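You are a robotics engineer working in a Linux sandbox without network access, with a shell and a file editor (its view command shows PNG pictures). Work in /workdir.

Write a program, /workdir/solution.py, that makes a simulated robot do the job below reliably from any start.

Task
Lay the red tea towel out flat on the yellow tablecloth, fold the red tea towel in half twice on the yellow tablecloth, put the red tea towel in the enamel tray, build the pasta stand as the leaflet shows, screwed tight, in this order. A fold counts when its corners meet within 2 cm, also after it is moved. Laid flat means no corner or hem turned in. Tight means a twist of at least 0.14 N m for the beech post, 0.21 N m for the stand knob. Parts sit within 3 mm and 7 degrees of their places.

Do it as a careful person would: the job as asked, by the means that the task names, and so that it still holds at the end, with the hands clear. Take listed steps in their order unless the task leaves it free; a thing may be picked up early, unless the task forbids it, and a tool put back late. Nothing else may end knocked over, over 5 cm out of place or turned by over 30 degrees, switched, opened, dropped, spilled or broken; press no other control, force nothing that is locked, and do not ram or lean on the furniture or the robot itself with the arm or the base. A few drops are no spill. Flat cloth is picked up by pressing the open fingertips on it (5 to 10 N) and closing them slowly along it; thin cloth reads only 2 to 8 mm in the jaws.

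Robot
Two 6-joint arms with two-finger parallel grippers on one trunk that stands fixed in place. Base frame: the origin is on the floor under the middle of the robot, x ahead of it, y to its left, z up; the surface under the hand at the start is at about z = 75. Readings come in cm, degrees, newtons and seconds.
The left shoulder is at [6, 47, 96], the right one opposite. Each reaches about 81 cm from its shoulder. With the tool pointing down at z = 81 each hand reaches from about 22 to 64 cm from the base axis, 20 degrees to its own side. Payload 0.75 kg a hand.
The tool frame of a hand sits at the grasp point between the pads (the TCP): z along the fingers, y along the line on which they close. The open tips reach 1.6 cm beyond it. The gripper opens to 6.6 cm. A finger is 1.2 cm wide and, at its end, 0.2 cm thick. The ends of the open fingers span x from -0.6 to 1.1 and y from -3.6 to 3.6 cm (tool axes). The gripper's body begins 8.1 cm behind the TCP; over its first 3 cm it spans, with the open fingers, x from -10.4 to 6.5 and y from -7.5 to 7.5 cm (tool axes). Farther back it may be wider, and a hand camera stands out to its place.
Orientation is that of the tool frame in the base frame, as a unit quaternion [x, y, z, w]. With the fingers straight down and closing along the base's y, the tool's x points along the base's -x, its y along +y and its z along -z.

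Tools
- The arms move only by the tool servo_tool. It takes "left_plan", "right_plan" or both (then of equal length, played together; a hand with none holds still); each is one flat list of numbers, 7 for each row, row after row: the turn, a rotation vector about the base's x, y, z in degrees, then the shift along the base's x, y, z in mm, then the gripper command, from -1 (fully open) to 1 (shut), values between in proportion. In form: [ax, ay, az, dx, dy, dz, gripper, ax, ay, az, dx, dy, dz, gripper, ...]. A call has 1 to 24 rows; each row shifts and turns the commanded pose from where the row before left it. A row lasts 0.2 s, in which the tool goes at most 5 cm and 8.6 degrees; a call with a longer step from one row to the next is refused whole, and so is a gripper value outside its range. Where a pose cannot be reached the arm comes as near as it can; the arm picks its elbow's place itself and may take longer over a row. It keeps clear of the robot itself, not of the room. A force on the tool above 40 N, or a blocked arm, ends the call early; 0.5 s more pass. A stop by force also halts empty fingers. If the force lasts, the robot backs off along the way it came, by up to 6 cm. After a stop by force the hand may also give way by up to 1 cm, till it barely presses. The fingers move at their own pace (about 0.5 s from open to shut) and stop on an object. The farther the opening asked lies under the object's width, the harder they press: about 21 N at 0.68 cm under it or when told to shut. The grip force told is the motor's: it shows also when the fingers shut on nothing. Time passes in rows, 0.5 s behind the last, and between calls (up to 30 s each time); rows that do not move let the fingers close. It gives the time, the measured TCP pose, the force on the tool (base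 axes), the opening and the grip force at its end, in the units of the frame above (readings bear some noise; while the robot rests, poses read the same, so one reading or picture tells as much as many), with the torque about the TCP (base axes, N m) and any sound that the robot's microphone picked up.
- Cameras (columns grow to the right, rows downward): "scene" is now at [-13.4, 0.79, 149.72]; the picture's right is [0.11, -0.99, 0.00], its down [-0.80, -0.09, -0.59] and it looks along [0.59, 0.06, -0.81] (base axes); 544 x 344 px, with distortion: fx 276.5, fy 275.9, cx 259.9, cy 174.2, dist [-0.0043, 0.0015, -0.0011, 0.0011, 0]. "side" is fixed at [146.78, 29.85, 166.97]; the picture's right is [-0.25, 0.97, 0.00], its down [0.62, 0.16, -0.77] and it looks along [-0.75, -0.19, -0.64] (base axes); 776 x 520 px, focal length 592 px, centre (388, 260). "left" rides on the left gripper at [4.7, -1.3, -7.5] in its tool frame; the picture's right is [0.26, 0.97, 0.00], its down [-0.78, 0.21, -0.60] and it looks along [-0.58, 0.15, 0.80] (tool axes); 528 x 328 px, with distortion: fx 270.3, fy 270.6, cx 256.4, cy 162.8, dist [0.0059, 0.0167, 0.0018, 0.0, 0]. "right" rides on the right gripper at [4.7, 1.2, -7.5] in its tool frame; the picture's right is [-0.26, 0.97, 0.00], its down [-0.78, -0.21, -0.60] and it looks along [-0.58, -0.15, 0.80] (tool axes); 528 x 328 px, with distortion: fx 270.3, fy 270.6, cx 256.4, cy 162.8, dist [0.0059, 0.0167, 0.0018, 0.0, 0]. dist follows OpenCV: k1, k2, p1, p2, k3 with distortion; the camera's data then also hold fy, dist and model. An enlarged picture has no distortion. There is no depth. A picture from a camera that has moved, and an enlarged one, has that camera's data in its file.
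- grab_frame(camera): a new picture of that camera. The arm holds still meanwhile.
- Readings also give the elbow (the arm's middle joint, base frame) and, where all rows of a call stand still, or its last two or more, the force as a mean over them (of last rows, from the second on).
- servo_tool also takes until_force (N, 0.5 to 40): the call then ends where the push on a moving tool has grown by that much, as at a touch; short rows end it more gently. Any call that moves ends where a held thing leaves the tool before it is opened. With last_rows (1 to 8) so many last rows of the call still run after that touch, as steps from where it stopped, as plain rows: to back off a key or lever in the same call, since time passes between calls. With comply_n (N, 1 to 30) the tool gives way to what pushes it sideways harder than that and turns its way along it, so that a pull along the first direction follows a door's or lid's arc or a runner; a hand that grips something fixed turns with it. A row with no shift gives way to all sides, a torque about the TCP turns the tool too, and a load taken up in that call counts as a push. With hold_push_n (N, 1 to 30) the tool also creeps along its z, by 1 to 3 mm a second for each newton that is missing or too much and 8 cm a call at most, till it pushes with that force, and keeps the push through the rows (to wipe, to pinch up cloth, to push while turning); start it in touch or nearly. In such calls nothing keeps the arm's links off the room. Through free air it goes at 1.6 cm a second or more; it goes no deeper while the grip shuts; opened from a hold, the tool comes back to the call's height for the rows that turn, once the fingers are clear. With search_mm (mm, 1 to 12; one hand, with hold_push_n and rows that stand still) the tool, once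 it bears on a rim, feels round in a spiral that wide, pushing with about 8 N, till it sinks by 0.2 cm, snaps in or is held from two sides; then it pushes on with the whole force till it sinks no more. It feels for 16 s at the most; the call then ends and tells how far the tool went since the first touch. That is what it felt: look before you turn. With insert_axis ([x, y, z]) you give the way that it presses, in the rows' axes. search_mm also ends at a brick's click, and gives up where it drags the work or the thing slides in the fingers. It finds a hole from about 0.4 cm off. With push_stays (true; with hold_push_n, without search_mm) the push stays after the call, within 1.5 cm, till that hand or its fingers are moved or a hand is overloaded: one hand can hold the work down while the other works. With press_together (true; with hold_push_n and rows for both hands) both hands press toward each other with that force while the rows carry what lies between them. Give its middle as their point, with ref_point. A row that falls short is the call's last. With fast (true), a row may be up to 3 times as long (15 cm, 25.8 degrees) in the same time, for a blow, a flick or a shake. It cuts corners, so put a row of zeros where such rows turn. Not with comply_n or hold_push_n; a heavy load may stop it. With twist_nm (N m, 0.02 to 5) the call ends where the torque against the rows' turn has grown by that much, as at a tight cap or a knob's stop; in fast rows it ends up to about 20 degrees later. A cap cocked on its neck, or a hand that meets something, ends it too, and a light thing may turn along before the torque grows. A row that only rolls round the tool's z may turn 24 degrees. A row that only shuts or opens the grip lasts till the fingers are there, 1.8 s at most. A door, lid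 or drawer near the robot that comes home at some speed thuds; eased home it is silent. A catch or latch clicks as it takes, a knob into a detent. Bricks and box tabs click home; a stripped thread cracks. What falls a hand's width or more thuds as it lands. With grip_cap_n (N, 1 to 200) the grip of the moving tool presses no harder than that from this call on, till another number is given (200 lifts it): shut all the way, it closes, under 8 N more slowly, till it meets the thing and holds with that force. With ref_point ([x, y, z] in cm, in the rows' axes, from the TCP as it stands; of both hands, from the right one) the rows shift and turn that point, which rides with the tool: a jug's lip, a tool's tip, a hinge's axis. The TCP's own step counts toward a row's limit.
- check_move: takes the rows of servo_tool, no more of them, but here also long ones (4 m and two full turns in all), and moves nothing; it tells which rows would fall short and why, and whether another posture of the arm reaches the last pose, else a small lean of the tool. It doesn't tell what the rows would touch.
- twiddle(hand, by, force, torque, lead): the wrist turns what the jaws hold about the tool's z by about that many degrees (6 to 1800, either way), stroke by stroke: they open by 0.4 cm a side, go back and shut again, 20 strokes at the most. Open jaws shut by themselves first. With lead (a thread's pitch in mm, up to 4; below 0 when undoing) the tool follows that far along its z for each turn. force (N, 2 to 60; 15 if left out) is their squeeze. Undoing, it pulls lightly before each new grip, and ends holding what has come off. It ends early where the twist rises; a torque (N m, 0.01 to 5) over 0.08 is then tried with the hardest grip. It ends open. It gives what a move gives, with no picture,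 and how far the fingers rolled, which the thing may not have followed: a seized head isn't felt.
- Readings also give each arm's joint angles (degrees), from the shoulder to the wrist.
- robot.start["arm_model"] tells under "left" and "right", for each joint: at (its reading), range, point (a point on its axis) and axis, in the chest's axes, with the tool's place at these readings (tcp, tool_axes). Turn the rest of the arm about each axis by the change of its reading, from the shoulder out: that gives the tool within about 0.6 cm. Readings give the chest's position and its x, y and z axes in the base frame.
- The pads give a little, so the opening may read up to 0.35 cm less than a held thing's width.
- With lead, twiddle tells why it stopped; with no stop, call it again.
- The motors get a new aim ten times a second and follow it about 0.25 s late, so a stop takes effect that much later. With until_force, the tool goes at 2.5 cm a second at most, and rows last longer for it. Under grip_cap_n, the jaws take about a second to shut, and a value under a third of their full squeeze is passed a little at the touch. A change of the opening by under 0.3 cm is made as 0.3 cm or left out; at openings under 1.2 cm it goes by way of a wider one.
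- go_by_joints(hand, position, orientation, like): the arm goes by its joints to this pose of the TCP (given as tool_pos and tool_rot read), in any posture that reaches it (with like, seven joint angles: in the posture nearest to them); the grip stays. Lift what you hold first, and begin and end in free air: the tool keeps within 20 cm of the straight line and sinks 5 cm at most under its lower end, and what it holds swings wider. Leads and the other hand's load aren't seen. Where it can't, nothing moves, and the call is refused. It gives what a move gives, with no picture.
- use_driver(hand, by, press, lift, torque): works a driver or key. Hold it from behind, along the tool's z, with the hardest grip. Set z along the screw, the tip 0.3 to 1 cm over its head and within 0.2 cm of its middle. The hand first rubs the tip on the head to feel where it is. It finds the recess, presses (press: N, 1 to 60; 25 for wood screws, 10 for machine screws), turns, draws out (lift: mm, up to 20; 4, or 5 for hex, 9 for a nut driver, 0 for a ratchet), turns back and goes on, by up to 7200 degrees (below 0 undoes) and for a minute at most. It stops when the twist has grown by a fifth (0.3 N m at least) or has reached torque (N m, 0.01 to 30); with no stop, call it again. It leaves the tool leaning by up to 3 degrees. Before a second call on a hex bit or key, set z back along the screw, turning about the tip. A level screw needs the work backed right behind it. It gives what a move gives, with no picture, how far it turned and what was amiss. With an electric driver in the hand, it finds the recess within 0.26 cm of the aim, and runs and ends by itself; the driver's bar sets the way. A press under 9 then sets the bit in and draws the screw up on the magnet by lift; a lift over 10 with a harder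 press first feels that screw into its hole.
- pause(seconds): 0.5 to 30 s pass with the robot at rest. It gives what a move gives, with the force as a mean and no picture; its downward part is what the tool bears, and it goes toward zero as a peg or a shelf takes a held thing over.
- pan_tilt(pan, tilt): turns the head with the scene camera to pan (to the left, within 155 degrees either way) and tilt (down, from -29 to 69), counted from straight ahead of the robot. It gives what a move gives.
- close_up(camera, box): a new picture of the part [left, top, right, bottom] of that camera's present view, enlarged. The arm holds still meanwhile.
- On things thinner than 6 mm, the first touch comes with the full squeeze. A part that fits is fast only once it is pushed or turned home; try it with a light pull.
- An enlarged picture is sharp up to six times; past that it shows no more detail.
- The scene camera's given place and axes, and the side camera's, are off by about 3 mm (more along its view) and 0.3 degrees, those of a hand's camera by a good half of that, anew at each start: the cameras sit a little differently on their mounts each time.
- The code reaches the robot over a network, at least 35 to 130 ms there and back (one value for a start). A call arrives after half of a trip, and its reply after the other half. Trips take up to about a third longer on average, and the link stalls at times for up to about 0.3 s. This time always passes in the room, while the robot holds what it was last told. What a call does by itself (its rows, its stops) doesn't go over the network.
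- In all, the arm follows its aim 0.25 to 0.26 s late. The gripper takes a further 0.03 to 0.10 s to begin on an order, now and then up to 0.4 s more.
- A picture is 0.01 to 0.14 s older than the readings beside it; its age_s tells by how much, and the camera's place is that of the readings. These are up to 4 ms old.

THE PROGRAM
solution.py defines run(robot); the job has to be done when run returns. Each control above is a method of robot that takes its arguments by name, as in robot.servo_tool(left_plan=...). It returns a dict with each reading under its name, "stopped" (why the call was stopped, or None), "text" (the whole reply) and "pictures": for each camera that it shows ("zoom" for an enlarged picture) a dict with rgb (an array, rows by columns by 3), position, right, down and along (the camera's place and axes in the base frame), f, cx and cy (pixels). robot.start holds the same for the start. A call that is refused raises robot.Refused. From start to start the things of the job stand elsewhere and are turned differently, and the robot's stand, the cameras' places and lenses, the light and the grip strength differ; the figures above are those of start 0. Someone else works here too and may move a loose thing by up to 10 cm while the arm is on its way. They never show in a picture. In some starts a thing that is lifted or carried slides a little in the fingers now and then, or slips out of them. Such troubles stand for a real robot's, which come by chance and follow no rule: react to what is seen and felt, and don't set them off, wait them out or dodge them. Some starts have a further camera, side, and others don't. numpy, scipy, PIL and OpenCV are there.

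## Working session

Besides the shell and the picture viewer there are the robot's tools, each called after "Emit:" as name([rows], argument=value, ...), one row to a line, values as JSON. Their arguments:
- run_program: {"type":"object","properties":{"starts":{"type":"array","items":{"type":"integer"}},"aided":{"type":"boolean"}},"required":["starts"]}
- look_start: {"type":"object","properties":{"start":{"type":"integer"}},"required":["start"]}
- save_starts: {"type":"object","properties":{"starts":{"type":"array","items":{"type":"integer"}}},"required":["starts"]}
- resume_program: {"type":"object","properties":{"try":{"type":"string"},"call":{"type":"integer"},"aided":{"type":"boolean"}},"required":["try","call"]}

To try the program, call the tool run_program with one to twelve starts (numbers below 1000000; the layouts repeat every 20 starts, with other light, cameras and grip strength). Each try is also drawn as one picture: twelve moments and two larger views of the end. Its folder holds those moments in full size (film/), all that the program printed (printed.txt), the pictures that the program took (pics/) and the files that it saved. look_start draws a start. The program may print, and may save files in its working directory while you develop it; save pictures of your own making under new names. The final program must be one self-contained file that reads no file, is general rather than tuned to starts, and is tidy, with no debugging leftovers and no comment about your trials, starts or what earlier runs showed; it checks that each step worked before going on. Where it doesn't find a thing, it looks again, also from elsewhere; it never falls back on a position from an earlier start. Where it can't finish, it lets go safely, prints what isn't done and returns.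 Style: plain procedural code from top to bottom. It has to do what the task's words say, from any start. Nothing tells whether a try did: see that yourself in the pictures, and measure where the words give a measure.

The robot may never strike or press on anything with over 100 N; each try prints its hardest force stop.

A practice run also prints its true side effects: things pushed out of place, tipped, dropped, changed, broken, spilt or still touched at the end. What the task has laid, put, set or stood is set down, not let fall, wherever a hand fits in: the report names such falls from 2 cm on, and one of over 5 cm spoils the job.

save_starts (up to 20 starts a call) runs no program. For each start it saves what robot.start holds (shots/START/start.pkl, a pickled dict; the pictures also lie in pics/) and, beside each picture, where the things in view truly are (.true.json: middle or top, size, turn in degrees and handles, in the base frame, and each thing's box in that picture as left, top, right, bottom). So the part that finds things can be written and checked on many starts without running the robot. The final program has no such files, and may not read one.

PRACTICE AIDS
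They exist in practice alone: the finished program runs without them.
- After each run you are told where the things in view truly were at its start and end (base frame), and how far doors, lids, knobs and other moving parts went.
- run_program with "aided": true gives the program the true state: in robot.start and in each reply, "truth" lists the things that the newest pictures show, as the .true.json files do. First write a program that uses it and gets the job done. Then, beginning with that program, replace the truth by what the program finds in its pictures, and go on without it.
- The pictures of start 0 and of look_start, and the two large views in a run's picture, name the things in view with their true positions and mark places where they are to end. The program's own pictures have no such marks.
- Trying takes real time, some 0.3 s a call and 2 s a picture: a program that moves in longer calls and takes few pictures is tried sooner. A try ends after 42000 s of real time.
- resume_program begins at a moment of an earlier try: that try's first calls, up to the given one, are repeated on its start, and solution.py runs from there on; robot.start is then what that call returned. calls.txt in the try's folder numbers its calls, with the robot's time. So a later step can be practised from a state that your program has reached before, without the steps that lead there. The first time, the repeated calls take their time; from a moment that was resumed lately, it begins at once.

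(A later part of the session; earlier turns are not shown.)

View /workdir/tmp/m.png

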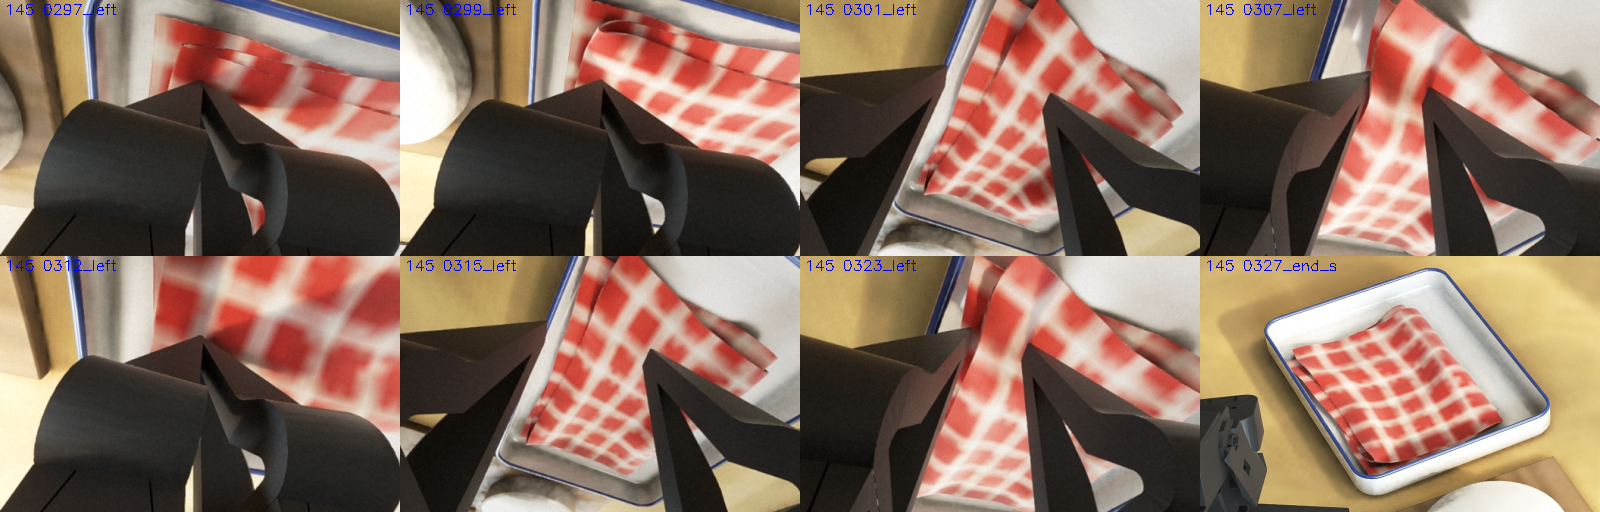

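```bash
cd /workdir && wc -l src/*.py && cat src/towel.py
```

```text
    83 src/_e.py
   146 src/cloth.py
   414 src/core.py
    57 src/dev.py
    34 src/e1.py
    30 src/e10.py
    36 src/e11.py
    31 src/e12.py
    25 src/e13.py
    21 src/e14.py
    37 src/e15.py
    42 src/e16.py
    22 src/e17.py
    49 src/e18.py
    43 src/e19.py
    28 src/e2.py
    27 src/e20.py
    26 src/e21.py
     5 src/e22.py
    14 src/e23.py
     7 src/e24.py
     9 src/e25.py
     5 src/e26.py
    17 src/e27.py
     8 src/e28.py
    11 src/e29.py
    33 src/e3.py
    15 src/e30.py
    16 src/e31.py
     6 src/e32.py
    20 src/e33.py
     8 src/e34.py
    15 src/e35.py
     4 src/e36.py
     7 src/e37.py
    71 src/e38.py
    12 src/e39.py
    40 src/e4.py
     5 src/e40.py
    11 src/e41.py
     8 src/e42.py
    15 src/e43.py
     4 src/e44.py
     7 src/e45.py
     8 src/e46.py
     6 src/e47.py
    18 src/e48.py
    24 src/e49.py
    71 src/e5.py
    26 src/e50.py
    23 src/e51.py
    34 src/e52.py
    19 src/e53.py
     8 src/e54.py
     8 src/e55.py
     9 src/e56.py
    18 src/e57.py
    15 src/e58.py
    56 src/e6.py
    24 src/e7.py
    23 src/e8.py
    25 src/e9.py
    35 src/exp1.py
    26 src/exp2.py
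    40 src/main.py
   222 src/parts.py
    13 src/s1.py
     5 src/s10.py
     8 src/s2.py
    27 src/s3.py
     8 src/s4.py
    16 src/s5.py
    14 src/s6.py
    44 src/s7.py
    11 src/s8.py
    10 src/s9.py
   597 src/stand.py
     5 src/t1.py
   639 src/towel.py
   355 src/vision.py
    68 src/x.py
  4082 total


# ---------------------------------------------------------------- handling the towel

FINGERTIP = vec(0.35, 0, TIP)
INSET = 1.6  # how far from its ends an edge is held
BITE = {1: 4.7, 2: 5.0}
ASKEW = -6
CREASE = 0.5
SQUEEZE = 8  # N; a harder grip snags the cloth


def fingertips(hand, point, height, yaw, tilt=None):
    """The tool pose with the fingertips at that height over point, closing across yaw; the fingers lean only as far as the reach asks.

    With a tilt, the hand is tipped away from the robot by that, or by as much as keeps it clear of the robot.
    """
    point = at_height(point, TABLE + height)
    out = bearing(point - shoulder(hand))
    toward = out + wrap(yaw - out, 180) * (height < 1 or tilt is not None)
    least = 3 * max(height - 38, 0) - 3 * max(21 - apart(point, shoulder(hand)), 0) * (1 < height < 15 and tilt is None)
    tipped = LEVEL if tilt is None else rot((0, np.clip(6 * (26.3 - point[0]), tilt, 32), 0))
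    for lean in range(32 if hand == "right" and height < 1 else int(least), 84, 2):
        R = tipped @ rot(lean * heading(toward - 90)) @ tool(yaw)
        if norm(point - R @ (FINGERTIP + 20 * UP) - shoulder(hand)) < REACH - np.clip(1.7 - height / 12, 1, 1.5):
            break
    return point - R @ FINGERTIP, R


def tips(hand):
    p, R = pose(hand)
    return p + R @ FINGERTIP


def yaw_of(hand):
    return bearing(pose(hand)[1][:, 1]) - 90


def on_table(x, y):
    """A place on the tablecloth, counted from the table's edge and from the board with the stand's parts."""
    return vec(S["edge"] + x, S["board"] + y, TABLE)


def hover(goals, opening):
    """Brings the fingertips to just above the towel, {hand: the pose 0.7 cm over it}, and makes sure that it still lies as last seen."""
    goals = {hand: (p - 0.7 * at_height(R[:, 2], 0), R) for hand, (p, R) in goals.items()}
    travel({hand: (p + 4 * UP, R) for hand, (p, R) in goals.items()}, TABLE + 8, opening=opening)
    need(not vacated(S["towel"]), "the towel has been moved")
    reach(goals, 0.5, 2.0)


def bear(plans, push, **options):
    """Plays rows, {hand: rows}, while the fingertips keep up a push on the cloth."""
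    stopped = call("servo_tool", **{hand + "_plan": rows for hand, rows in plans.items()}, hold_push_n=push, insert_axis=[0, 0, -1], **options)["stopped"]
    hs('bear')
    for hand in plans:
        pushed(hand, -UP)
    return not stopped


def press(slopes, push):
    """Presses the open fingertips on the cloth, and turns each hand till its closing line has its slope, {hand: degrees}."""
    for k in range(4):
        lines = {hand: pose(hand)[1][:, 1] for hand in slopes}
        turns = {hand: turn_onto(y, unit(at_height(y, 0)) + np.radians(slopes[hand]) * UP) for hand, y in lines.items()}
        if k and all(norm(rotvec(turns[hand])) < 0.4 and S["force"][hand][2] > 0.7 * push for hand in slopes):
            break
        bear({hand: row((ORIGIN, LEVEL), (ORIGIN, turn), S["grip"][hand], 8 / max(norm(rotvec(turn)), 8)) + still([S["grip"][hand]] * (2 if k else 4))
              for hand, turn in turns.items()}, push, push_stays=True)


def close_along(drifts, push, gentle, lead):
    """Shuts the pressed fingers slowly, those of the gentle hands with less force; each hand goes along by its drift for each cm that they shut."""
    for _ in range(3):
        start = max(S["opening"][hand] for hand in drifts)
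        openings = [start, *np.arange(start - 0.55, 1.2, -0.55), 0]
        plans = {hand: [row((ORIGIN, LEVEL), ((a - max(b, 0.6) + 2 * lead * (a == start)) * drift, LEVEL), max(b, 1.25 * (hand in gentle)))
                        for a, b in zip(openings, openings[1:])] for hand, drift in drifts.items()}
        if bear({hand: sum(rows, []) + [0.0] * 6 + rows[-1][6:] for hand, rows in plans.items()}, push):
            break
    if gentle:
        bear({hand: still([0] * 3) for hand in gentle}, 1.5, grip_cap_n=SQUEEZE)
    S["grip"].update(dict.fromkeys(drifts, 0))


def unjam(hands):
    """Cloth that stands crosswise keeps the jaws from gripping; it falls in line when they open a little and shut again."""
    for _ in range(2):
        jammed = [hand for hand in hands if S["opening"][hand] > 0.45 + angle(pose(hand)[1][:, 2], -UP) / 120]
        if jammed:
            bear({hand: still([2.2, 0]) for hand in jammed}, 5)


def closing_along(way, point, hand):
    """The yaw at which a hand's jaws close along a way at that point."""
    return bearing(way) + (90 if angle(way, heading(bearing(point - shoulder(hand)) - 60)) < 130 else -90)


def gather(edges, layers=1, gentle=(), bite=5.4):
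    """Takes the cloth by its edge, {hand: (point, the way inward)}: one finger pins it that far in, and the other sweeps the edge up to that."""
    goals, slopes, gap = {}, {}, min(OPEN - bite, 1.3)
    for hand, (point, inward) in edges.items():
        goals[hand] = fingertips(hand, point + (bite - gap) / 2 * inward, 0.7, closing_along(inward, point, max(edges)))
        slopes[hand] = max(0.8 * layers - 0.3, 0) * np.sign(goals[hand][1][:, 1] @ inward)
    hover(goals, bite + gap)
    press(slopes, 7)
    hs("pressed")
    close_along({hand: inward / 2 for hand, (_, inward) in edges.items()}, 7, gentle, 0.8 * (layers > 1))
    need(min(S["opening"][hand] for hand in edges) > 0.15, "a hand did not get hold of the towel")


def rub(points, yaw, tilt=None):
    """Takes the pressed fingertips to their points, {hand: point}."""
    goals = {hand: fingertips(hand, point, 0.7, yaw, tilt) for hand, point in points.items()}
    follow(lines({hand: [(p + (tips(hand)[2] - TABLE - 0.7) * UP, R)] for hand, (p, R) in goals.items()}, 0.9),
           rest=0, hold_push_n=4, insert_axis=[0, 0, -1], push_stays=True)
    for hand in points:
        pushed(hand, -UP)


def stroke(path, turn=0.0):
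    """The left hand presses its shut fingertips on the towel and slides it along the path, turning with it."""
    yaws = bearing(path[0] - shoulder("left")) + turn * np.linspace(-0.5, 0.5, len(path))
    hover({"left": fingertips("left", path[0], 0.7, yaws[0])}, 0)
    bear({"left": still([0] * 5)}, 4, push_stays=True)
    for point, yaw in [*zip(path[1:], yaws[1:]), (path[-1], yaws[-1])]:
        if apart(point, tips("left")) > 0.7:
            rub({"left": point}, yaw)
            hs('stroked')
    rise(["left"], TABLE + 5, rest=0)


def let_go(*hands, width=5.0):
    S["grip"].update(dict.fromkeys(hands, width))
    call("servo_tool", **{hand + "_plan": still([width]) for hand in hands}, grip_cap_n=200)


def aside(*hands):
    """Takes hands just out of the scene camera's view of the towel."""
    spots = dict(left=(vec(25, 13, -3), tool(25)), right=(vec(20, 35, -3), tool(70)))
    goals = {hand: (shoulder(hand) + p, R) for hand, (p, R) in spots.items() if hand in hands and norm(shoulder(hand) + p - pose(hand)[0]) > 3}
    if goals:
        travel(goals, TABLE + 9, 4.7)


def let_down():
    """Sets down on the table what the hands may still hold of the towel, and takes them aside."""
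    heights = {hand: tips(hand)[2] - TABLE for hand in HANDS if S["grip"][hand] == 0 and S["opening"][hand] > 0.08}
    if max(heights.values(), default=0) > 4.5:
        aside(*(hand for hand in HANDS if hand not in heights))
        by = (on_table(8, 11) - tips(max(heights))) * (max(heights.values()) > 12)
        carry({hand: [fingertips(hand, tips(hand) + by, h, yaw_of(hand)) for h in (height, 3)] for hand, height in heights.items()}, 3)
    if heights:
        let_go(*heights)
    aside(*HANDS)


def see_table():
    return look("scene", box_corners((20, 68), (4, 62), (TABLE,)))


def vacated(outline):
    """Whether bare tablecloth now shows within the outline of a thing."""
    bare = table_map(see_table(), outline[0, 2])["bare"]
    within = cv2.erode(filled(cells(outline), bare).astype(np.uint8), disc(0.6))
    log('vacated', within[bare].sum() * CELL ** 2)
    return within[bare].sum() * CELL ** 2 > 12


def towel_in(pic):
    """The towel's outline and middle, its corners counter-clockwise from the near right one, and the most that is missing of their tips."""
    shown = table_map(pic)["towel"].astype(np.uint8)
    outline = S["towel"] = places(largest(shown))
    need(len(outline) > 100, "the towel is not to be seen")
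    corners = places(four_corners(cells(outline)))
    corners, cut = sharp_corners(outline, np.roll(corners, -np.argmin(corners[:, 0] + corners[:, 1]), 0))
    middle = places(cv2.minMaxLoc(cv2.distanceTransform(shown, cv2.DIST_L2, 3))[3][::-1])
    tw('seen', corners)
    return dict(pic=pic, outline=outline, middle=middle, corners=corners, cut=cut)


def see_towel():
    let_down()
    return towel_in(see_table())


def see_tray():
    let_down()
    tray = tray_in(see_table())
    if not tray:
        park()
        tray = tray_in(look("scene", box_corners((20, 75), (25, 76), (TABLE,))))
    log('tray', tray)
    need(tray, "the tray is not to be seen")
    return tray


def area_in(outline):
    return cv2.contourArea(outline[:, :2].astype(np.float32))


def same_place(tray, other, within):
    return apart(tray[0], other[0]) < within and abs(wrap(tray[1] - other[1], 180)) < 5 * within


def move_tray(goal):
    """Slides the tray by its wall to the goal, turning it where it is farthest from the board, and notes where it first stood."""
    tray = see_tray()
    if not same_place(tray, goal, 2):
        middle, yaw = min(tray, goal, key=lambda at: at[0][1])
        clear = vec(middle[0], (tray[0][1] + goal[0][1]) / 2, TABLE), yaw
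        steps = zip(*([*np.linspace(a, b, 5), *np.linspace(b, c, 5)[1:]] for a, b, c in zip(tray, clear, goal)))
        (p, R), *path = [(at_height(middle + heading(yaw + 90) * TRAY[1] / 2, TABLE + RIM + 0.3), tool(yaw)) for middle, yaw in steps]
        travel({"left": (p + 4 * UP, R)}, TABLE + 10, opening=3.4)
        need(not vacated(rectangle(tray[0] + RIM * UP, tray[1], TRAY)), "the tray has been moved")
        reach({"left": (p, R)}, step=1.5)
        S.setdefault("home", tray)
        grip("left", 0)
        carry({"left": path}, 1.2)
        let_go("left", width=3)
        need(same_place(see_tray(), goal, 2), "the tray did not come along")


def both(steps, step=2.5, exact=False, tilt=None, **options):
    """Both hands carry the towel; each step gives the places of the right and the left fingertips."""
    paths = {hand: [fingertips(hand, pair[k], pair[k][2] - TABLE, bearing(pair[1] - pair[0]) + S["twist"][hand], tilt) for pair in steps]
             for k, hand in enumerate(("right", "left"))}
    need(carry(paths, step, **options), "the towel slipped from a hand")
    for _ in range(2 * exact):
        hs('  exact?')
        paths = {hand: path[-1:] for hand, path in paths.items() if norm(pose(hand)[0] - path[-1][0]) > 0.4}
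        need(not paths or carry(paths, 1.0), "the towel slipped from a hand")


def both_tips():
    return np.array([tips("right"), tips("left")])


def raised(pair, x, height):
    """Two places on the table, moved ahead by x and lifted to height; either may differ between the two."""
    return np.c_[pair[:, 0] + x, pair[:, 1], np.zeros(2) + TABLE + height]


def take_edge(towel, bite, layers=1, rolled=False):
    """Both hands gather the near edge at its ends, the left of which may be rolled in, and lift it."""
    corners = towel["corners"]
    v = unit(corners[3] - corners[0])
    u = np.cross(v, UP)
    ahead, beside = (towel["outline"] - corners[0]) @ u, (towel["outline"] - corners[0]) @ v
    right = corners[0] + (INSET + beside[(abs(ahead - bite) < 1) & (beside < 4)].max(initial=0)) * v
    gather(dict(right=(right, u), left=(corners[3] - (INSET + 0.6 * rolled) * v, u)), layers, HANDS[:rolled], bite)
    unjam(HANDS[rolled:])
    hs('pinched')
    S["twist"] = {hand: wrap(yaw_of(hand) - bearing(tips("left") - tips("right"))) for hand in HANDS}
    held, back = both_tips(), min(both_tips()[:, 0].min() - S["edge"] - 0.5, 7)
    both([raised(held, -0.5, 1.5)], 1.2, rest=0)
    both([raised(held, -back / 2, 4.5), raised(held, -back, 6)], 1.2, True)


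def level_pair(x, y, span):
    return np.array([on_table(x, y), on_table(x, y + span)])


def spread(most):
    """Moves the left hand away from the right one till that feels the pull of the edge between them; returns the span at which it is just taut."""
    way, slack, pull = unit(at_height(tips("left") - tips("right"), 0)), S["force"]["right"], 0
    while apart(tips("left"), tips("right")) < most and pull < 2:
        need(not shift("left", 1.0 * way)["stopped"] and min(S["opening"].values()) > 0.08, "the towel slipped from a hand")
        pull = max((S["force"]["right"] - slack) @ way, 0)
        hs('spread')
    return apart(tips("left"), tips("right")) - pull / 8 + 0.1


# ---------------------------------------------------------------- laying flat and folding

FLING = ((10, 0.8, 37.5), (20, 1.6, 37.5), (25, 2, 37.2), (25, 2, 34.5), (22, 2, 27), (18, 2, 20), (13, 2, 14), (9, 2, 9), (5, 1.5, 5.5), (1.5, 1.5, 4), (-2, 1.5, 3.8))
TURN = ((27.4, 28), (33.5, 25.3), (37.3, 21), (37.5, 16))


def is_flat(towel):
    short = np.tile(TOWEL, 2) - sides_of(towel["corners"])
    log('flat?', short, towel["cut"], area_in(towel["outline"]) / np.prod(TOWEL))
    return towel["cut"] < 0.9 and short.max() < 2.2 and area_in(towel["outline"]) > 0.9 * np.prod(TOWEL)


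def lies_along(towel):
    """Whether the towel lies at about its full length, with a short edge toward the robot."""
    corners = towel["corners"]
    return (sides_of(corners) > (29.5, 0, 25, 11)).all() and abs(bearing(corners[1] - corners[0])) < 45
< truncated lines 373-428 >
...(pair, 0, 37.5)], 3.5)
    pair[1] = pair[0] + vec(-1, spread(TOWEL[1] - 3.5), 0)
    both([raised(pair, 0, 37.5)], 1.5)
    call("pause", seconds=1.0)
    hs('hang'); tw('hang', None, 0)
    both([raised(pair + vec(0, y, 0), x, height) for x, y, height in FLING], 14.5, fast=True)
    let_go(*HANDS)
    attempt(draw_up, TOWEL[0])


def draw_on(corners, by):
    """Draws the towel away from the robot by the middle of its far edge."""
    start = corners[1:3].mean(0) - 1.5 * np.cross(unit(corners[2] - corners[1]), UP)
    stroke([start, start + np.clip(by, 2, 12) * heading(0)])


def draw_up(length):
    """Draws the towel's near edge up over the table's edge, which turns out hems and corners."""
    corners = see_towel()["corners"]
    draw_on(corners, S["edge"] + 2.5 + length * unit(corners[2] - corners[1])[1] - corners[1:3, 0].min())


def inside_corner(corners, k):
    return corners[k] + 2 * (unit(corners[k - 1] - corners[k]) + unit(corners[k - 3] - corners[k]))


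def bring_near():
    """Slides the towel till both hands can take its near edge, and returns what is seen of it then."""
    goal = on_table(3.2, 2.6)
    for _ in range(5):
        towel = see_towel()
        corners = towel["corners"]
        if corners[::3, 0].min() < goal[0] - 1.9:
            draw_on(corners, goal[0] + 1 - corners[::3, 0].min())
        elif apart(corners[0], shoulder("right")) > apart(goal, shoulder("right")) + 1.5 or corners[0, 1] < goal[1] - 1.6:
            stroke(inside_corner(corners, 0) + np.array([ORIGIN, goal - corners[0]]), -np.clip(bearing(corners[1] - corners[0]), -35, 35))
        else:
            return towel
    raise Failed("the towel is not where both hands reach it")


def lay_flat():
    """Shakes the towel out by its near edge; if that is not free, or three such shakes have not helped, by two corners."""
    towel = see_towel()
    if not (lies_along(towel) and is_flat(towel)):
        S["shakes"] = (S.get("shakes", 0) + 1) % 4 * lies_along(towel)
        if S["shakes"]:
            take_edge(bring_near(), 5.4, rolled=True)
        else:
            take_corners(towel)
        fling_out()
        towel = see_towel()
        need(lies_along(towel) and is_flat(towel), "the towel does not lie flat")
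    checkpoint('flat')
    return towel


def slide(corners, goal, turn):
    """Strokes the towel till its far right corner is at goal; the fingers press where that also turns it by about that much."""
    middle, best = corners.mean(0), (np.inf, None)
    inner = np.array([inside_corner(corners, k) for k in range(4)])
    for start in np.linspace(np.linspace(inner[0], inner[1], 17), np.linspace(inner[3], inner[2], 17), 25).reshape(-1, 3):
        end, arm = goal + rot(turn * UP) @ (start - corners[1]), start - middle
        off = np.radians(wrap(bearing(end - start) - bearing(arm)))
        turned = off - 2 * np.arctan(np.tan(off / 2) * np.exp(-norm(end - start) * norm(arm) / (norm(arm) ** 2 + (0.29 * apart(*corners[::2])) ** 2)))
        ahead = ((corners - start) @ unit(end - start)).max()
        cost = abs(np.degrees(turned) - turn) + 0.7 * max(ahead - 12, 0) + 0.05 * ahead + max(apart(start, shoulder("left")) - 55, 0)
        if end[0] > S["edge"] + 2.2 and cost < best[0]:
            best = cost, [start, end]
    log("slide", turn, best[0], *np.ravel(best[1] or [])[[0, 1, 3, 4]])
    need(best[1], "the towel cannot be slid into place")
    stroke(best[1], np.clip(turn, -35, 35))


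def push_out(length):
    """Slides the towel out over the table's edge, a little askew, till the right hand reaches its far edge; returns what is seen of it then."""
    for _ in range(6):
        towel = see_towel()
        corners = towel["corners"]
        yaw = bearing(corners[2] - corners[1]) - 90
        centre = shoulder("right") + 2.3 * heading(yaw) + 11 * heading(yaw + 90)
        goal = on_table(0, 0.9)
        goal[0] = min(centre[0] + np.sqrt(max((REACH - 2.3) ** 2 - (goal[1] - centre[1]) ** 2, 0)), S["edge"] + 0.7 * length)
        lying = (goal[0] - S["edge"] + (corners[2, 0] - corners[1, 0]) / 2) / heading(yaw)[0]
        log('out', yaw, goal, lying / length, apart(corners[1], centre))
        if abs(yaw + 3) > 9 or corners[1, 0] > goal[0] + (17 if lying > 0.46 * length else 5):
            slide(corners, on_table(np.clip(corners[1, 0] - S["edge"] - 11, 0.78 * length, length + 2), 0.9), ASKEW - yaw)
        elif corners[1, 0] > goal[0] + 5:
            slide(corners, goal - vec(0.3, 0.7, 0), np.clip(ASKEW - yaw, -4, 0))
        elif apart(corners[1], centre) > REACH - 1.3 or corners[1, 1] < S["board"]:
            stroke(inside_corner(corners, 1) + np.array([ORIGIN, goal - corners[1]]))
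        else:
            return towel
    raise Failed("the towel is not where both hands reach it")


def sides_at(towel, back):
    """Where the towel's right and left side are, that far from its far edge."""
    corners, outline = towel["corners"], towel["outline"]
    v = unit(corners[2] - corners[1])
    across = outline[abs((outline - corners[1]) @ np.cross(UP, v) - back) < 1]
    right = (across - corners[1:3].mean(0)) @ v < 0
    need(right.any() and not right.all(), "the towel's sides are not to be seen")
    return np.array([across[right].mean(0), across[~right].mean(0)])


def take_far_edge(towel, length, layers):
    """Both hands gather the far edge at its ends and draw the near end up onto the table by it; returns the span between them."""
    corners = towel["corners"]
    v = unit(corners[2] - corners[1])
    inward = np.cross(UP, v)
    pair = corners[1] + np.outer((sides_at(towel, 3) - corners[1]) @ v + vec(INSET, -2 * INSET), v)
    for point in pair:
        point += inward * (((towel["outline"] - point) @ inward)[abs((towel["outline"] - point) @ v) < 0.7].min() - 0.1)
    log('planned', pair[:, :2].ravel())
    gather(dict(right=(pair[0], inward), left=(pair[1], inward)), layers, bite=BITE[layers])
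    hs('shut')
    unjam(HANDS)
    hs('pinched'); tw('pinched'); log('lean', angle(pose('right')[1][:, 2], -UP))
    S["twist"] = dict.fromkeys(HANDS, 0)
    span = min(apart(*pair), (tips("left") - tips("right")) @ v + 0.3)
    pair = level_pair(0, INSET + 1.2, span)
    both([raised(both_tips(), 0.5, 1.5), raised(both_tips(), 2, 5), raised(pair, 0.85 * length - 1.8, 0.2 * length + 5.4)], 1.2, True)
    both([raised(pair, length / 2 + 6, 0.32 * length)], 1.2)
    S['span'] = span; checkpoint('drawn%d' % layers)
    return span


def near_corners():
    """The corners of the end that trails from the hands."""
    outline = towel_in(see_table())["outline"]
    return np.array([outline[outline @ way < (outline @ way).min() + 0.15].mean(0) - 0.2 * way for way in (heading(40), heading(-45))])


def lower_half(pair):
    """How far the towel's near edge and its crease lie ahead of two places, or None."""
    m, v = table_map(see_table()), unit(pair[1] - pair[0])
    u, beside = np.cross(v, UP), np.arange(-2, apart(*pair) + 3, 0.3)
    found = []
    for ahead, beyond in ((np.arange(4, -7, -0.1), ~m["towel"]), (np.arange(8, 25, 0.1), m["bare"])):
        grid = cells(pair[0] + beside[:, None, None] * v + ahead[:, None] * u)[..., ::-1]
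        towel, beyond = (sample(mask.astype(np.float32), grid) > 0.5 for mask in (m["towel"], beyond))
        rows, steps = np.nonzero(towel[:, :-18] & towel[:, 10:-8] & ~towel[:, 11:-7] & beyond[:, 14:-4] & beyond[:, 18:])
        if len(rows) < 12:
            return None
        line = least_squares(lambda c: np.polyval(c, beside[rows]) - ahead[steps + 10], (0, 0), loss="soft_l1", f_scale=0.2).x
        found.append(np.polyval(line, (0, apart(*pair))))
    return found


def swing_over(span, length, aside_by, tilt):
    """Carries the edge that the hands hold over the end that trails from them, anew with a wider or narrower swing till the crease is at half the length."""
    near = near_corners()
    hs('drawn'); tw('drawn'); errs('drawn'); log('near', near[:, :2].ravel(), 'span', span)
    v = unit(near[1] - near[0])
    pair, u = near[1] - np.outer(2 * INSET + aside_by + vec(span, 0), v), np.cross(v, UP)
    radii = np.full(2, length / 2 - 6)
    for _ in range(3):
        arc = [(length / 2 - radii * heading(a)[0], np.maximum((radii - 0.8) * heading(a)[1], 1.6)) for a in (85, 62, 40, 20, 0)]
        both([raised(pair + np.outer(along, u), 0, height) for along, height in arc], 1.2, True, tilt)
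        edge, crease = lower_half(pair) or (np.zeros(2), length / 2 - CREASE)
        pair = pair + np.outer(edge, u)
        excess = crease + CREASE - edge - length / 2
        log('SWING', radii, 'edge', edge, 'excess', excess, 'along', (both_tips() - pair) @ u)
        if (abs(excess) < (0.7, 0.45)).all():
            break
        radii = np.clip(length / 2 - (both_tips() - pair) @ u + np.where(excess > 0, 1.7, 1.3) * excess, length / 2 - 9, length / 2 - 2)
    hs('low'); tw('low')
    let_go(*HANDS, width=3.2)


def turn_out_hem(length):
    """The edge that was held lies rolled up; it unrolls when both hands slide the folded towel out over the table's edge and back."""
    for _ in range(4):
        towel = see_towel()
        errs('released'); checkpoint('released')
        corners, sides = towel["corners"], sides_at(towel, 3.5)
        pair = sides + np.outer((2.3, -0.13 * apart(*sides)), unit(sides[1] - sides[0]))
        if apart(pair[0], shoulder("right")) < REACH + 10.8:
            break
        stroke(inside_corner(corners, 0) + np.array([ORIGIN, on_table(0.8, 1.2) - corners[0]]))
    hover({hand: fingertips(hand, point, 0.7, 90) for hand, point in zip(("right", "left"), pair)}, 0)
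    bear({hand: still([0] * 5) for hand in HANDS}, 4, push_stays=True)
    errs('pressed')
    for x in (1.3, min(length - 1, 14.5)):
        rub(dict(zip(("right", "left"), level_pair(x, 3.8, apart(*pair) + 0.7))), 90, 0)
        hs('slid'); tw('slid')
    rise(HANDS, TABLE + 5, rest=0)


def measures(towel, *size):
    """The towel, which has to have that length and width."""
    log('sides', sides_of(towel["corners"]), towel["cut"], area_in(towel["outline"]) / np.prod(size)); errs('now')
    need(abs(sides_of(towel["corners"]) - np.tile(size, 2)).max() < 2.5, "the towel does not lie evenly")
    return towel


def even_up(corner, yaw, wide=5.0, by=2.2, slope=5, skew=15, inset=0.1):
    """The outer layer has the longest way round the crease and ends short: one finger pins what shows beyond it, and the other draws it up to that."""
    way, v, floor = heading(yaw + skew), heading(yaw - 90), corner[2] - TABLE
    pin = corner + 4 * v
    travel({"left": fingertips("left", pin + 1 * way, floor + 4, yaw - 90 + skew, 0)}, TABLE + 8, opening=wide)
    red = places(np.argwhere(table_map(look("left"), corner[2] + 0.3)["red"]), corner[2])
    red = red[(np.linalg.norm(red - pin, axis=1) < 8) & (red[:, 0] > S["edge"] + 1)]
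    need(len(red) > 100, "the towel's corners are not to be seen")
    pin = pin + (np.percentile((red - pin) @ v, 1.5) + 4) * v
    pin = pin + (np.percentile(((red - pin) @ heading(yaw))[abs((red - pin) @ v) < 1.7], 1.5) + inset) * way
    log('pin', pin, 'centre', pin + (wide / 2 + 0.15) * way); errs('BEFORE'); tw('before')
    for height in (2.5, 0.6):
        reach({"left": fingertips("left", pin + (wide / 2 + 0.15) * way, floor + height, yaw - 90 + skew, -slope)}, 0.3, 1.5)
    hs('down')
    press({"left": slope}, 6)
    hs('pressed'); errs('PRESSED')
    S["grip"]["left"] = wide - by
    bear({"left": sum((row((ORIGIN, LEVEL), (-by / 8 * way, LEVEL), wide - by * k / 4) for k in range(1, 5)), [])}, 6)
    hs('pinched'); errs('JOGGED'); look('left')
    shift("left", 2.5 * UP + 0.6 * way, rest=0); errs('UP')


def fold_once():
    """Lays the towel's far half over its near one."""
    length, width = TOWEL
    measures(see_towel(), length, width)
    swing_over(take_far_edge(push_out(length), length, 1) - 0.4, length, 1.1, -20)
    turn_out_hem(length / 2)


def fold_again():
    """Folds the doubled towel in half; the outer layer has the longer way round the crease."""
    length, width = TOWEL[1], TOWEL[0] / 2
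    measures(see_towel(), length, width)
    swing_over(take_far_edge(push_out(length), length, 2), length, -0.5, 9)
    turn_out_hem(length / 2)


def turn_round():
    """Drags the once folded towel round by the left end of its crease, till its right side faces the robot."""
    corners = measures(see_towel(), TOWEL[0] / 2, TOWEL[1])["corners"]
    stroke([inside_corner(corners, 2), *(on_table(*at) for at in TURN)], -60)


def line_up_tray():
    """Brings the tray's long side up to the crease of the folded towel."""
    corners = measures(see_towel(), TOWEL[1] / 2, TOWEL[0] / 2)["corners"]
    move_tray((vec(corners[:, 0].max() + 4 + TRAY[1] / 2, max(corners[1:3, 1].mean(), S["board"] + TRAY[0] / 2 + 1), TABLE), 90))


def draw_into_tray(bite=5.7, high=6, end=3.3):
    """Gathers the folded towel by the middle of its crease and draws it in over the rim."""
    corners, (middle, yaw) = see_towel()["corners"], see_tray()
    out, ahead = np.cross(unit(corners[2] - corners[1]), UP), heading(yaw - 90)
    errs('START')
    gather({"left": (corners[1:3].mean(0), -out)}, 4, bite=bite)
    hs('pinched')
    unjam(["left"])
    hs('pinched'); errs('GATHERED')
    start, held = tips("left"), yaw_of("left")
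    turned = held + wrap(bearing(ahead) - bearing(out))
    up = [(start + 0.5 * out, 2, held), (middle - 15 * ahead, high, turned)]
    over = [(middle + by * ahead, height, turned) for by, height in ((-5, high), (end - 1.5, high - 1.5), (end, 2.4))]
    for path in (up, over):
        need(carry({"left": [fingertips("left", *at) for at in path]}, 1.2), "the towel slipped from the hand")
        hs('carried'); tw('carried'); errs('CARRIED')
    let_go("left", width=2.6)
    shift("left", 2.5 * ahead + (TABLE + 2.2 - tips("left")[2]) * UP, step=1.0, rest=0)
    hs('pushed'); errs('PUSHED'); tw('pushed')
    middle, yaw = see_tray()
    outline = places(largest(table_map(see_table(), TABLE + 1)["towel"]))
    tw('in'); errs('IN'); sz('in', middle, 13); log(abs((outline - middle) @ rot(yaw * UP)).max(0))
    need(len(outline) and (abs((outline - middle) @ rot(yaw * UP))[:, :2] < vec(*TRAY) / 2 + 1).all(), "the towel is not in the tray")


def fold_and_stow():
    attempt(lay_flat, tries=8)
    attempt(fold_once)
    checkpoint('fold1')
    attempt(turn_round)
    attempt(fold_again)
    checkpoint('fold2')
    attempt(line_up_tray)
    attempt(draw_into_tray)


def tidy_towel():
    """Slides the tray aside to make room for the towel's steps, and back after them."""
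    let_down()
    S["edge"], S["board"] = free_area(table_map(see_table(), TABLE))
    log('edge', S["edge"], S["board"])
    attempt(move_tray, (on_table(24, TOWEL[1] + 10.7 + TRAY[1] / 2), 0))
    try:
        attempt(fold_and_stow, tries=2)
    finally:
        if "home" in S:
            attempt(move_tray, S["home"])
    checkpoint('towel')
```

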